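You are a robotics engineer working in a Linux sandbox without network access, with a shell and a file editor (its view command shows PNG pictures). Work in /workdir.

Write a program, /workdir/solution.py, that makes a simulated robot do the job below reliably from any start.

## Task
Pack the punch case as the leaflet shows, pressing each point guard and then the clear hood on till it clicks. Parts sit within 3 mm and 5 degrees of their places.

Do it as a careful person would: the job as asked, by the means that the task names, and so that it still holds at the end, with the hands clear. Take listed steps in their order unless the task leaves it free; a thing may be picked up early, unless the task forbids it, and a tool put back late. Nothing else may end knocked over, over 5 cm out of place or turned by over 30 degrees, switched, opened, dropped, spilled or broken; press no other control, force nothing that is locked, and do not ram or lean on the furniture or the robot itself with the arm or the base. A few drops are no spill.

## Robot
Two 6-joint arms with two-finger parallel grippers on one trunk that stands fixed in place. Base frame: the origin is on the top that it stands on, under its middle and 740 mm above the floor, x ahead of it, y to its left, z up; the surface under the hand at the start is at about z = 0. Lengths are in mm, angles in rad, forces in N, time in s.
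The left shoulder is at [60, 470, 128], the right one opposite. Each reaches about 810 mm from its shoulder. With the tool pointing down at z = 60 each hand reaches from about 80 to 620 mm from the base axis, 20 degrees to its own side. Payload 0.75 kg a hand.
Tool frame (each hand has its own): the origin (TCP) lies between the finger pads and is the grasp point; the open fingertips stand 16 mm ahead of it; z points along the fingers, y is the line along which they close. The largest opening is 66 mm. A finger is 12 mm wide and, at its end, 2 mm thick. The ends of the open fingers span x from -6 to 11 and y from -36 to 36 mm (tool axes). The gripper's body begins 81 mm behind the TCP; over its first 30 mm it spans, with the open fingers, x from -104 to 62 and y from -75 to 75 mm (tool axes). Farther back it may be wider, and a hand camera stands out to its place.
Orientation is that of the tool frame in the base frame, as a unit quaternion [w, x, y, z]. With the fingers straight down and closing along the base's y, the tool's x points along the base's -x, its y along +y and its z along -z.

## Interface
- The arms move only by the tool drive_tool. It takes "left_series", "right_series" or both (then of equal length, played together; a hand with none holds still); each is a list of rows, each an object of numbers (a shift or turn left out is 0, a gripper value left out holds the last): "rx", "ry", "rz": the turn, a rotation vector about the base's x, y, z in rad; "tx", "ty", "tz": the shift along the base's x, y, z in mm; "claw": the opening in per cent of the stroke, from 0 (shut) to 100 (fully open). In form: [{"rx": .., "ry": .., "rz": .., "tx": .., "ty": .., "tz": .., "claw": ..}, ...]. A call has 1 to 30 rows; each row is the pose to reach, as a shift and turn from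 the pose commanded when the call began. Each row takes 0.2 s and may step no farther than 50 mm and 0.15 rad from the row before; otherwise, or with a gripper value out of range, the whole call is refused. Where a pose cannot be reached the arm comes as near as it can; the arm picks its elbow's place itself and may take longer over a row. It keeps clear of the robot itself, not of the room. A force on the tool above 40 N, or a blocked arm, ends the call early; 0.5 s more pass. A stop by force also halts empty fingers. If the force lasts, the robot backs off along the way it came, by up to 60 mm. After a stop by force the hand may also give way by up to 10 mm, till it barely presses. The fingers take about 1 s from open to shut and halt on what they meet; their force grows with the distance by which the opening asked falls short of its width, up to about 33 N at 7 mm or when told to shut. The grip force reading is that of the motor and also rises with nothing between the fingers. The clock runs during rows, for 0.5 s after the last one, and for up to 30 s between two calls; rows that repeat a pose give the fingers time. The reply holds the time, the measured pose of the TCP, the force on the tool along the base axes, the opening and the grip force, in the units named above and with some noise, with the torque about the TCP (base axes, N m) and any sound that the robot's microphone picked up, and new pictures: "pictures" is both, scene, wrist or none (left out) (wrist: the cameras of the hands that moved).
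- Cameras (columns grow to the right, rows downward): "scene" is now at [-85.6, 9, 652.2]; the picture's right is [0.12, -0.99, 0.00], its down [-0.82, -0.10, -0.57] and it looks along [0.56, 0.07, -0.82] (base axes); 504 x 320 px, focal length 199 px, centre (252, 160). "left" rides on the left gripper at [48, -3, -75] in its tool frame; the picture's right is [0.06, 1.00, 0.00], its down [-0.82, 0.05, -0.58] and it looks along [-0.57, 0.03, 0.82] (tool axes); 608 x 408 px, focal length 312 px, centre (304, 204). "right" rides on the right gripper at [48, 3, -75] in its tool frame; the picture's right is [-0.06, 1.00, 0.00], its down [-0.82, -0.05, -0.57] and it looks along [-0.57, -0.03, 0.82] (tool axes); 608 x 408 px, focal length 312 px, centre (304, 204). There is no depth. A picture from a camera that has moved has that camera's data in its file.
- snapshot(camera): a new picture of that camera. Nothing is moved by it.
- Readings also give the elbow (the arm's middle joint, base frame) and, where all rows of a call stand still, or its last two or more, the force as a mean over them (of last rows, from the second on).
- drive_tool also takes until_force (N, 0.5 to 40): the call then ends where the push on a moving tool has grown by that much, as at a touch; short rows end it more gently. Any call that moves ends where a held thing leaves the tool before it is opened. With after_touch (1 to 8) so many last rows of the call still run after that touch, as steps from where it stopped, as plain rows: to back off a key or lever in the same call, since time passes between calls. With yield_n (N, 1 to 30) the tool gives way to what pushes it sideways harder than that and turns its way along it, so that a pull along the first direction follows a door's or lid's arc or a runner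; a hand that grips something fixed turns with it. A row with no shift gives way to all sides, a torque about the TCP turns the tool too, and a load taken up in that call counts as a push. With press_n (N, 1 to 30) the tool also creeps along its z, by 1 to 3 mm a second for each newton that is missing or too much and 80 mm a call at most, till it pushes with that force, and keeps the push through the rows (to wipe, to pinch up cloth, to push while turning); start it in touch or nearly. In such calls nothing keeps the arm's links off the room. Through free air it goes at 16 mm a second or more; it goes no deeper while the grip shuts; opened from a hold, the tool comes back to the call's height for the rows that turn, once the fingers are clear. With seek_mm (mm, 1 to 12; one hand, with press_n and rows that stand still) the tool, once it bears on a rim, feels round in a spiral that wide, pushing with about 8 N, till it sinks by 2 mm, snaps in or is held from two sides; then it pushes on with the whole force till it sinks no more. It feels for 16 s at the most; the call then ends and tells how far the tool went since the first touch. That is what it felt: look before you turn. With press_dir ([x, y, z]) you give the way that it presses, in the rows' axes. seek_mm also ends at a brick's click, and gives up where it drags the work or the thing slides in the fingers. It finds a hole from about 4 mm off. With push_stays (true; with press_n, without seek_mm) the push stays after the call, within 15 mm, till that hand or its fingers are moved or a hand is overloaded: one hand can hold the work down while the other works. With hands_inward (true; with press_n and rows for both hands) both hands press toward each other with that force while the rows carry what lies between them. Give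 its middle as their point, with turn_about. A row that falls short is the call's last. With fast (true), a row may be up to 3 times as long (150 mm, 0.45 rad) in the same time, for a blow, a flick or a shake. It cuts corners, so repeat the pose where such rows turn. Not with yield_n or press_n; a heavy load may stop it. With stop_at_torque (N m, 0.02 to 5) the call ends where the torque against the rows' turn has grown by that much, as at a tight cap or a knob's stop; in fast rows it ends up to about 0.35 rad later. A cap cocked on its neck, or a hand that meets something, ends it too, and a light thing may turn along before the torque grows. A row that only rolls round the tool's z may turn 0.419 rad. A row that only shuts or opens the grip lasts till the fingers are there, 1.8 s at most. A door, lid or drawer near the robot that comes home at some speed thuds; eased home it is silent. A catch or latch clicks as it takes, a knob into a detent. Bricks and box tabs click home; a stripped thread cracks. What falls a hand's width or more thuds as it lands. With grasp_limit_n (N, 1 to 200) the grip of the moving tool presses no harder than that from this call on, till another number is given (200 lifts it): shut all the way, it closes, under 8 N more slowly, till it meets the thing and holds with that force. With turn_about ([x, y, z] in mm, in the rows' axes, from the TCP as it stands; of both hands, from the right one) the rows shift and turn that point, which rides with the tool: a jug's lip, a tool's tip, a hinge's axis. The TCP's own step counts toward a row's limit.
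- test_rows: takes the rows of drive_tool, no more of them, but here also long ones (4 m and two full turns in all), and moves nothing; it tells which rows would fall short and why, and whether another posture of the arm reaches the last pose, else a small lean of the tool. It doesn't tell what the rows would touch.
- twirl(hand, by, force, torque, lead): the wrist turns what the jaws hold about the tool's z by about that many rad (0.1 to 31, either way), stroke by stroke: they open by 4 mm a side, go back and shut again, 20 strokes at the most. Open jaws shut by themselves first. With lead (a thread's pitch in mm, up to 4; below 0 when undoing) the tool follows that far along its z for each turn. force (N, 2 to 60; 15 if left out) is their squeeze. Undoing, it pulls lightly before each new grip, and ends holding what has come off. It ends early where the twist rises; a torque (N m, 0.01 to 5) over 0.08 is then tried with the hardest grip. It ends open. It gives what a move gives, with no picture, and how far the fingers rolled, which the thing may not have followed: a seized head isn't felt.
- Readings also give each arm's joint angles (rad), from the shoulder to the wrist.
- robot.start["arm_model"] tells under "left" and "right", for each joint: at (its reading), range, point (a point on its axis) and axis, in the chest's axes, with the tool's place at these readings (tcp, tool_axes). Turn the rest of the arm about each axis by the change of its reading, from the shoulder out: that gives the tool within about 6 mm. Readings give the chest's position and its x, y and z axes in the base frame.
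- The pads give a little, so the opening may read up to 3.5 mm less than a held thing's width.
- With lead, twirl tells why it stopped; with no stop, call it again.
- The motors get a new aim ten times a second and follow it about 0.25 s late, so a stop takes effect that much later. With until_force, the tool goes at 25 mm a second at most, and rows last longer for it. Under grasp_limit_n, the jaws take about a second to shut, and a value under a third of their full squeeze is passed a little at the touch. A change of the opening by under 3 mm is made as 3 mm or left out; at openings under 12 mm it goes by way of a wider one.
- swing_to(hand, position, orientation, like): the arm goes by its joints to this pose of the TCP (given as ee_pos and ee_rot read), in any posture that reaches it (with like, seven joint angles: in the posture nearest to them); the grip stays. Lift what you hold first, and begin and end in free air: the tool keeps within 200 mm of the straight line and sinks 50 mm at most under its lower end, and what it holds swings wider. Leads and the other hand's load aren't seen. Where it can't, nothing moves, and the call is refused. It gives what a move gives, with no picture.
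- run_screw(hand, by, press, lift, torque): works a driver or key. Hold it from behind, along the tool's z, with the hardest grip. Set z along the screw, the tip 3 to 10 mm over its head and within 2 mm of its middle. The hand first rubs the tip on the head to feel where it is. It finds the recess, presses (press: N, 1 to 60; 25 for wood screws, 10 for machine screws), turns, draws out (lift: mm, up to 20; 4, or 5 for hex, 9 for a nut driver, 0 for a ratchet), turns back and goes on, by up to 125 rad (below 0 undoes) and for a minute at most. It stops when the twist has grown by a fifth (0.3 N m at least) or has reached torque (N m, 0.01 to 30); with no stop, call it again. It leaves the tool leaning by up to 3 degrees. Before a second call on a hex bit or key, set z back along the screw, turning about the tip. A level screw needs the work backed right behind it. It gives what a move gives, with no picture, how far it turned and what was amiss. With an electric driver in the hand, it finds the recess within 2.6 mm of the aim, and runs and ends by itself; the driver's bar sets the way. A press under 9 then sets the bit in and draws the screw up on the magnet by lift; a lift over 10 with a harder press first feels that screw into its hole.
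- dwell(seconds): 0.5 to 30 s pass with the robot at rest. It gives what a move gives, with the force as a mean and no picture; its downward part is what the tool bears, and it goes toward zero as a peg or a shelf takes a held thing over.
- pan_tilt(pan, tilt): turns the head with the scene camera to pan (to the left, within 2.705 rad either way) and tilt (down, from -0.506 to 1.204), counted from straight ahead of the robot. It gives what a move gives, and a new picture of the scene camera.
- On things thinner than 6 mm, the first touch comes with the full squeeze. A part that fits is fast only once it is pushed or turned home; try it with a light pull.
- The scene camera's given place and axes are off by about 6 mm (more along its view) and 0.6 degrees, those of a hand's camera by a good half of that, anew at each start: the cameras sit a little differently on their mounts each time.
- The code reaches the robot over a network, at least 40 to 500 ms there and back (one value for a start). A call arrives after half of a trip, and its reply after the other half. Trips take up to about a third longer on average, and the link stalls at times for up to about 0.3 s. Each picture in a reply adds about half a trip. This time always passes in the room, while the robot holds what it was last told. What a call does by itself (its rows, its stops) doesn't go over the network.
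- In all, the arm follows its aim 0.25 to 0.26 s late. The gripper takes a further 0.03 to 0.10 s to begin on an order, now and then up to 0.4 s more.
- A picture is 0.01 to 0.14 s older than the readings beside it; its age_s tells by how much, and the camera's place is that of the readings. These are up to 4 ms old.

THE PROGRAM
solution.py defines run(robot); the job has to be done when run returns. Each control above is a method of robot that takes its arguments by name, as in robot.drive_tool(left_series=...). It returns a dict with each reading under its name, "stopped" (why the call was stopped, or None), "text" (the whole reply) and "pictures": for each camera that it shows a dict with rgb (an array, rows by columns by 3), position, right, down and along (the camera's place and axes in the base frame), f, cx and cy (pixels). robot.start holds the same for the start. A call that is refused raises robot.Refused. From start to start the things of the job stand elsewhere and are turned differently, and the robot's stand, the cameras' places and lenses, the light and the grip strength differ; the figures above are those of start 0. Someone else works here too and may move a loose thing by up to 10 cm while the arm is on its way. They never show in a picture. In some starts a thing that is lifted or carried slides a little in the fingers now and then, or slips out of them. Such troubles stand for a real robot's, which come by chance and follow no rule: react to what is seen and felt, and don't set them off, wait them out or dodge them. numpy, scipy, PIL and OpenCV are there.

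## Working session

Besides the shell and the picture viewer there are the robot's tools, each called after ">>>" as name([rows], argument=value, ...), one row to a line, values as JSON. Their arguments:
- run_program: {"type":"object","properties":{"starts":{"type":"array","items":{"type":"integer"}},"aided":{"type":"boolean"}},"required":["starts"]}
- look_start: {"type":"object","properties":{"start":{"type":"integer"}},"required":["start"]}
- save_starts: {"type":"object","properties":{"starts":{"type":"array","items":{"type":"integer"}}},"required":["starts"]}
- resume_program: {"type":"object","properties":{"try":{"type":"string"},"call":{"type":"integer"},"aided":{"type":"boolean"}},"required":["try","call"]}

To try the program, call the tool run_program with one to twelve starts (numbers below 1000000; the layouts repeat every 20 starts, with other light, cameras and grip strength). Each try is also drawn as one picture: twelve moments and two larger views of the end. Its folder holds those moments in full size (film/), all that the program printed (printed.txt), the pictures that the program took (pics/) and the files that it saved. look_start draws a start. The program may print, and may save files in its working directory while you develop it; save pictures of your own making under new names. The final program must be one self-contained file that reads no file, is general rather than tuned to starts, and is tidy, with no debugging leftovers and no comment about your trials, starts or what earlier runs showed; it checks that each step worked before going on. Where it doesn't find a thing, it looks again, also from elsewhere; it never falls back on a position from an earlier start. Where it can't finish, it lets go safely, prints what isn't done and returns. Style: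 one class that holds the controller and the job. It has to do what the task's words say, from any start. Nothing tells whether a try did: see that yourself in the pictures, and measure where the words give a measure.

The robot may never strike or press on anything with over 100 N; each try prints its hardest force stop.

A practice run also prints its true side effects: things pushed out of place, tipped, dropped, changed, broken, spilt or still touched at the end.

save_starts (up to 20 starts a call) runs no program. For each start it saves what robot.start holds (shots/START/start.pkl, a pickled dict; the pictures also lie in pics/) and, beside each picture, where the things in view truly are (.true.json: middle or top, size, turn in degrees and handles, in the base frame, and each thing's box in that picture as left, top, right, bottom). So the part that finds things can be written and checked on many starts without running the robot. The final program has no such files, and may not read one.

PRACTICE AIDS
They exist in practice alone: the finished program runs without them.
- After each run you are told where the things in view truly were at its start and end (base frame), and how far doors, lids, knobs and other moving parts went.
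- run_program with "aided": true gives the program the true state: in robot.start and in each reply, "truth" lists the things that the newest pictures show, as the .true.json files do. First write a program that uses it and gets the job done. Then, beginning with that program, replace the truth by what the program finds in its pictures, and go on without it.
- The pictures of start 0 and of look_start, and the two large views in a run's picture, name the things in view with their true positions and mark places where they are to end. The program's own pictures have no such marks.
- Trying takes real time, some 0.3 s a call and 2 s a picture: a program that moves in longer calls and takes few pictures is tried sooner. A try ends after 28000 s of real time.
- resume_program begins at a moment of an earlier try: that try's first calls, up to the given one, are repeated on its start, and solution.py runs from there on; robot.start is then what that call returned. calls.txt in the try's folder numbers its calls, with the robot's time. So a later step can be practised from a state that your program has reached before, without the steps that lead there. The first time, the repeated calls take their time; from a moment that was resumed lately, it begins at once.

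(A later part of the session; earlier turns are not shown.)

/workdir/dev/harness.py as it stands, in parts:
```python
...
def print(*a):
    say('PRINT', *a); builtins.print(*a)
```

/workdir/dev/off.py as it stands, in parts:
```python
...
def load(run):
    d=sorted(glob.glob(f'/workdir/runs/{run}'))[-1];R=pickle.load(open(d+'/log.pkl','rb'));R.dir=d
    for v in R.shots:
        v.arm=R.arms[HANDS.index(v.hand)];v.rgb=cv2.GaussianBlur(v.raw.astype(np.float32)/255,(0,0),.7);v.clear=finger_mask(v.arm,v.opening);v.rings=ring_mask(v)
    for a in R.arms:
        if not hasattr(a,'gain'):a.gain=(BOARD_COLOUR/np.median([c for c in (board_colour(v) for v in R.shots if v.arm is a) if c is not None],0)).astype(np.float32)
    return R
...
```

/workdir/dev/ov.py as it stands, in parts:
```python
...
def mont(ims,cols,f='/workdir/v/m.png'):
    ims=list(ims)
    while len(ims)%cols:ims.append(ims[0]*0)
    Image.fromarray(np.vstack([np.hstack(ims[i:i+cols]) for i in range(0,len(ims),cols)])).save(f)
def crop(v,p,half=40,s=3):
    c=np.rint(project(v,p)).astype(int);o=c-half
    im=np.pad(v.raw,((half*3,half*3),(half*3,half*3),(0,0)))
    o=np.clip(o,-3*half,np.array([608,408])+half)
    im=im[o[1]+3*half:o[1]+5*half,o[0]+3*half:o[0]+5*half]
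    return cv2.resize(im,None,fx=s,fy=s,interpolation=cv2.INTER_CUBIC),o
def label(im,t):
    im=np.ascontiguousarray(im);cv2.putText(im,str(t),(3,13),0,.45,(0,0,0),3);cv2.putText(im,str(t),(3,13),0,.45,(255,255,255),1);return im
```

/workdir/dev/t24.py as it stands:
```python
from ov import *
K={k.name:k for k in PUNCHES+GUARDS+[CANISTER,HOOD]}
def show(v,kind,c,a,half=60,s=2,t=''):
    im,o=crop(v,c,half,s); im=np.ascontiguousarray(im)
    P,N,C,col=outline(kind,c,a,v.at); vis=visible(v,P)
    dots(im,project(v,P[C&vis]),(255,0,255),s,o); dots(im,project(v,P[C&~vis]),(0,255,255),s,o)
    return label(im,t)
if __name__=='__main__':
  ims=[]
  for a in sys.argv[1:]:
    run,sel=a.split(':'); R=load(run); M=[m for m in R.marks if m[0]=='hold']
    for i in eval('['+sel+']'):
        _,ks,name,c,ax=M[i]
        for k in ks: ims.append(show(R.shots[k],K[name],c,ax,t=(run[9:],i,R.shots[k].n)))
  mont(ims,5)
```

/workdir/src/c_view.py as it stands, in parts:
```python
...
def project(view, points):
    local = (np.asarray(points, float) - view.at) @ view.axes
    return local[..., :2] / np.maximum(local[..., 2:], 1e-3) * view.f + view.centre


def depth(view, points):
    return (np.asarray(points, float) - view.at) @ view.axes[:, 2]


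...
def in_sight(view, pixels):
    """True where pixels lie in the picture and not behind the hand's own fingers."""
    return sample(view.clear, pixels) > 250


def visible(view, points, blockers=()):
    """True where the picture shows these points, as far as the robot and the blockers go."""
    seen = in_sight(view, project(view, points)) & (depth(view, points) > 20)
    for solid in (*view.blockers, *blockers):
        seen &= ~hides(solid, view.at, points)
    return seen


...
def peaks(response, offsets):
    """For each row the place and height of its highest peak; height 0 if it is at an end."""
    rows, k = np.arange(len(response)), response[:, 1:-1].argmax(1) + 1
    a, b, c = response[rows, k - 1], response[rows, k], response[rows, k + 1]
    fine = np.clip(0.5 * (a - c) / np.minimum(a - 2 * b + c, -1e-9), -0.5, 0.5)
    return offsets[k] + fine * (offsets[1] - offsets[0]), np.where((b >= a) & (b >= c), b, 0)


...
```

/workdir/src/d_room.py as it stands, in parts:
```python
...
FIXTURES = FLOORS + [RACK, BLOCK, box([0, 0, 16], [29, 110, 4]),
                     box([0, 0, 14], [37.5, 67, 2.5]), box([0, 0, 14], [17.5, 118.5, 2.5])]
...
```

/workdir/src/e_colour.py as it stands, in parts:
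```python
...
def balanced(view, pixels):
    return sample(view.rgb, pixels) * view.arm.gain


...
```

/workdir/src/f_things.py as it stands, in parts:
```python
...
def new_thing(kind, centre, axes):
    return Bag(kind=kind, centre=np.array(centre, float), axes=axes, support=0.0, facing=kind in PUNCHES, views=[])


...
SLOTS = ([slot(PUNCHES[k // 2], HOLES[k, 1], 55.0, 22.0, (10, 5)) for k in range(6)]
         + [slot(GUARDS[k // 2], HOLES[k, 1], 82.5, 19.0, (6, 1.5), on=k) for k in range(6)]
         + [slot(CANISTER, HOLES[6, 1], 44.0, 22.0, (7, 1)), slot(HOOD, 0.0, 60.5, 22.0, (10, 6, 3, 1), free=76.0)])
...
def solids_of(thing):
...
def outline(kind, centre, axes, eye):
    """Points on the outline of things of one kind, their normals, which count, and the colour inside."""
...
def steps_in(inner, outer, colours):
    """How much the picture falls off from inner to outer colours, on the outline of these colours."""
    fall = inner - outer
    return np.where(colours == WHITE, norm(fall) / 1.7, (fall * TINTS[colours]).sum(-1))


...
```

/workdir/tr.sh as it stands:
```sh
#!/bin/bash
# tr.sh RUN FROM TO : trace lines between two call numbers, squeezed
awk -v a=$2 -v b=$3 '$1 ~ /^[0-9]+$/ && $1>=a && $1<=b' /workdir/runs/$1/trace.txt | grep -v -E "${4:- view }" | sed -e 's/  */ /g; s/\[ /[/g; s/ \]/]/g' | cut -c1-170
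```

View /workdir/v/m.png

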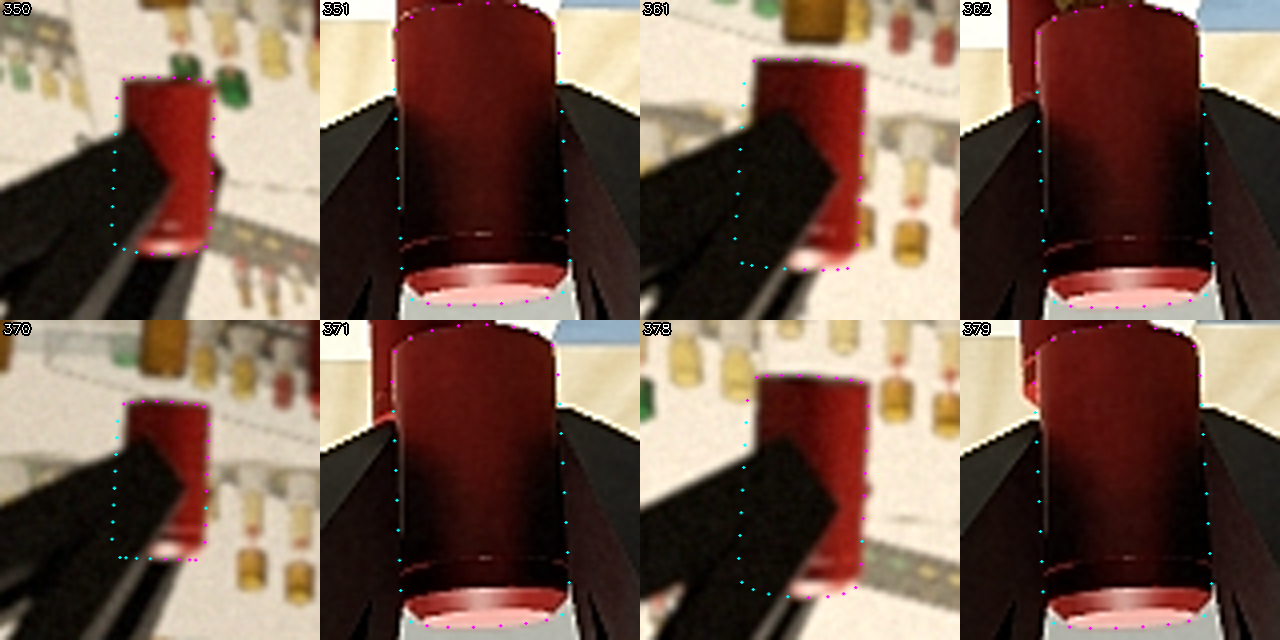

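```bash
cd /workdir/dev; cat > t54.py <<'E'
from t24 import *
import re,collections
def resid(thing,view,blockers):
    points, normals, counts, colours = outline(thing.kind, thing.centre, thing.axes, view.at)
    idx=np.arange(len(points)); counts = counts & visible(view, points, blockers)
    points, normals, colours, idx = points[counts], normals[counts], colours[counts], idx[counts]
    pixel = depth(view, points)[:, None] / view.f; span=3; offsets = np.arange(-span - 1, span + 1.01, 0.5)
    lines = project(view, points[:, None] + normals[:, None] * (offsets * pixel)[..., None]); rgb = balanced(view, lines)
    response = steps_in(rgb[:, :-4], rgb[:, 4:], colours[:, None]); shift, height = peaks(response, offsets[2:-2])
    ok=(height>.08)&in_sight(view,lines).all(1)
    return idx[ok],(shift*pixel[:,0])[ok],pixel[ok,0]
A=collections.defaultdict(list)
for run in ('018_start14','018_start9','018_start1'):
    R=load(run)
    for l in open(R.dir+'/trace.txt'):
        m=re.match(r'(\d+) IN (\d+) True \[(.*)\]',l)
        if not m: continue
        n,k=int(m[1]),int(m[2]); V=[v for v in R.shots if n-5<=v.n<=n][-2:]
        if k>12 or (n>40 and sum(v.n>n-30 and v.n<=n for v in R.shots)>12): continue
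        s=SLOTS[k]; t=new_thing(s.kind,s.centre+np.array(m[3].split(),float),np.eye(3))
        B=FIXTURES+[x for j in range(k) if j!=s.on for x in solids_of(new_thing(SLOTS[j].kind,SLOTS[j].centre,np.eye(3)))]
        for v in V:
            i,d,px=resid(t,v,B)
            for piece in range(len(s.kind.pieces)):
                g=lambda a:d[(i>=32*piece+a)&(i<32*piece+a+8)]
                if len(g(0))>2 and len(g(8))>2: A[s.kind.name,piece,'r'].append(((np.median(g(0))+np.median(g(8)))/2,px.mean()))
                if len(g(16))>2: A[s.kind.name,piece,'low'].append((np.median(g(16)),px.mean()))
                if len(g(24))>2: A[s.kind.name,piece,'top'].append((np.median(g(24)),px.mean()))
for k in sorted(A): a=np.array(A[k]); print(k,len(a),'med %.2f sd %.2f px %.2f'%(np.median(a[:,0]),a[:,0].std(),a[:,1].mean()))
E
python3 t54.py
```

```text
('canister', 0, 'r') 2 med 0.31 sd 0.29 px 0.52
('canister', 0, 'top') 4 med 0.02 sd 0.08 px 0.50
('green guard', 0, 'low') 15 med -0.16 sd 0.16 px 0.53
('green guard', 0, 'r') 12 med -0.36 sd 0.18 px 0.54
('green guard', 0, 'top') 16 med -0.18 sd 0.25 px 0.53
('large punch', 0, 'r') 11 med -0.36 sd 0.13 px 0.57
('large punch', 0, 'top') 11 med 0.03 sd 0.32 px 0.58
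('large punch', 1, 'r') 2 med -0.09 sd 0.03 px 0.54
('medium punch', 0, 'r') 11 med -0.31 sd 0.10 px 0.55
('medium punch', 0, 'top') 11 med -0.02 sd 0.30 px 0.55
('medium punch', 1, 'r') 2 med -0.03 sd 0.25 px 0.61
('red guard', 0, 'low') 20 med -0.13 sd 0.13 px 0.54
('red guard', 0, 'r') 20 med -0.38 sd 0.15 px 0.54
('red guard', 0, 'top') 20 med -0.17 sd 0.22 px 0.54
('small punch', 0, 'r') 12 med -0.30 sd 0.17 px 0.53
('small punch', 0, 'top') 11 med 0.04 sd 0.29 px 0.53
('small punch', 1, 'r') 1 med 0.29 sd 0.00 px 0.52
('yellow guard', 0, 'low') 14 med -0.26 sd 0.22 px 0.52
('yellow guard', 0, 'r') 15 med -0.34 sd 0.14 px 0.52
('yellow guard', 0, 'top') 16 med -0.22 sd 0.42 px 0.52
```

```bash
cd /workdir; grep canister truth.txt | sed 's/  */ /g' | awk '{print $4,$5,$6,$11,$13}' | tr '\n' ';'; echo; grep "guard" truth.txt | grep -oE "tilt [0-9]+" | sort | uniq -c; ./tr.sh 018_start3 500 580 "stock|IN |tip|PRINT|TEXT|grip|settle| view " | cut -c1-140 | tail -22; ./tr.sh 018_start9 436 470 "stock|IN |tip|TEXT|grip| view " | cut -c1-140
```

```text
[463.0, -103.0, 20.0] -157.0 61;[335.0, -147.0, 36.0] -65.0 0;[429.0, -177.0, 36.0] 142.0 0;[463.0, -76.0, 20.0] 108.0 61;[224.0, -188.0, 36.0] 58.0 0;[463.0, -195.0, 20.0] 23.0 61;[321.0, -63.0, 36.0] 162.0 0;[424.0, -63.0, 36.0] -109.0 0;[436.0, 143.0, 36.0] -97.0 0;[192.0, -202.0, 36.0] -122.0 0;[427.0, -254.0, 36.0] 70.0 0;[424.0, -129.0, 36.0] -143.0 0;[293.0, -207.0, 36.0] -75.0 0;[180.0, -132.0, 36.0] 157.0 0;[281.0, -136.0, 36.0] 113.0 0;[501.0, -199.0, 24.0] -68.0 0;[303.0, -207.0, 36.0] -80.0 0;[407.0, -246.0, 36.0] -176.0 0;[401.0, -205.0, 36.0] -63.0 0;[429.0, -164.0, 36.0] 131.0 0;
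     36 tilt 0
      1 tilt 133
      1 tilt 180
     74 tilt 90
506 === slot 9
508 facing False [0. 0.26] [0. 0.31]
509 facing False [0. 0.23] [0. 0.7]
510 facing False [0. 0.24] [0. 1.09]
511 facing False [0. 0.] [0. 0.]
512 facing False [0. 0.24] [0. 1.09]
512 SETBACK <run_path>.Stuck: cannot tell how the yellow guard lies ['fill', 'next_part', 'inspect']
536 === slot 9
538 facing False [0. 0.33] [0. 0.32]
539 facing False [0. 0.32] [0. 0.61]
540 facing False [0. 0.32] [0. 0.61]
541 facing False [0. 0.32] [0. 0.61]
542 facing False [0. 0.] [0. 0.]
542 SETBACK <run_path>.Stuck: cannot tell how the yellow guard lies ['fill', 'next_part', 'inspect']
567 === slot 9
569 facing False [0. 0.2] [0. 0.31]
570 facing False [0. 0.22] [0. 0.63]
571 facing False [0. 0.22] [0. 0.63]
572 facing False [0. 0.] [0. 0.]
573 facing False [0. 0.23] [0. 0.63]
573 SETBACK <run_path>.Stuck: cannot tell how the yellow guard lies ['fill', 'next_part', 'inspect']
439 === slot 9
441 facing True [0. 0.1] [0. 3.56]
441 inspected yellow guard [179.89 -134.65 12.8] [0.73 0.09 0.68] 0.86
441 MOVE yellow guard right w17 lean 49 wd 17 direct
445 settle 0.34 [-0.29 0.06 1.01]
450 settle 1.30 [-0.33 -0.58 0.91]
453 hold n1 [1.21 0.97 1.29] d [3.7 -0. 0.7] turn [0. 31.9 0.] sup 0.67/18 open 15.5
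456 hold n1 [1.05 0.85 1.18] d [1.7 0. -10.4] turn [-0. 10. 0.] sup 0.00/0 open 15.4
459 hold n2 [2.31 2.32 1.88] d [0.5 -0. 0.3] turn [0. 0.2 0.] sup 0.34/26 open 15.4
466 PRINT setback: the hand is held off its place
466 SETBACK <run_path>.Stuck: the hand is held off its place ['fill', 'insert', 'settle']
468 PRINT while freeing the right hand: no place to put the yellow guard down
468 PRINT while freeing the right hand: no place to put the yellow guard down
469 lower 8.0 foot [1.35 -0.13 125.43] tilt 1.3 F [2.7, 11.5, 1.3]
470 lower 8.0 foot [1.26 -0.13 116.78] tilt 2.2 F [2.3, 4.9, 0.3]
```

```bash
cd /workdir/dev; cat > t55.py <<'E'
from t24 import *
import re
ims=[]
for run,ns in (('018_start14',(450,452,632)),('018_start9',(290,441,555,557,558,559,611,799)),('018_start1',(199,201,203))):
    R=load(run); L=open(R.dir+'/trace.txt').read().split('\n')
    for n in ns:
        l=[x for x in L if re.match(r'\d+ inspected',x) and int(x.split()[0])>=n][0]
        c=np.array(re.findall(r'\[(.*?)\]',l)[0].split(),float); v=[s for s in R.shots if s.n==n][-1]
        f=[x for x in L if x.startswith('%d facing'%n)][0]
        ims.append(label(crop(v,c,32,4)[0],run[9:]+' %d '%n+re.findall(r'\[(.*?)\]',f)[0]))
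mont(ims,5)
E
python3 t55.py
```

```text
(no output)
```

```bash
cd /workdir; ls; wc -l src/*.py dev/harness.py; cat build.sh
```

```text
__pycache__
build.sh
dev
pics
runs
shots
solution.py
src
start0
tr.sh
truth.txt
v
    17 src/a_head.py
   234 src/b_geom.py
   280 src/c_view.py
   117 src/d_room.py
    33 src/e_colour.py
   266 src/f_things.py
   184 src/g_find.py
   110 src/h_grasp.py
   242 src/m_motion.py
   109 src/n_look.py
    94 src/o_stock.py
   266 src/p_hands.py
   110 src/r_hood.py
   136 src/t_job.py
     4 src/z_run.py
    95 dev/harness.py
  2297 total
#!/bin/bash
# build.sh [experiment]: with an experiment, the development harness is added
cd /workdir
if [ -n "$1" ]; then cat src/[a-y]_*.py dev/harness.py dev/$1.py > solution.py; else cat src/*.py > solution.py; fi
python3 -m py_compile solution.py && wc -l solution.py
```

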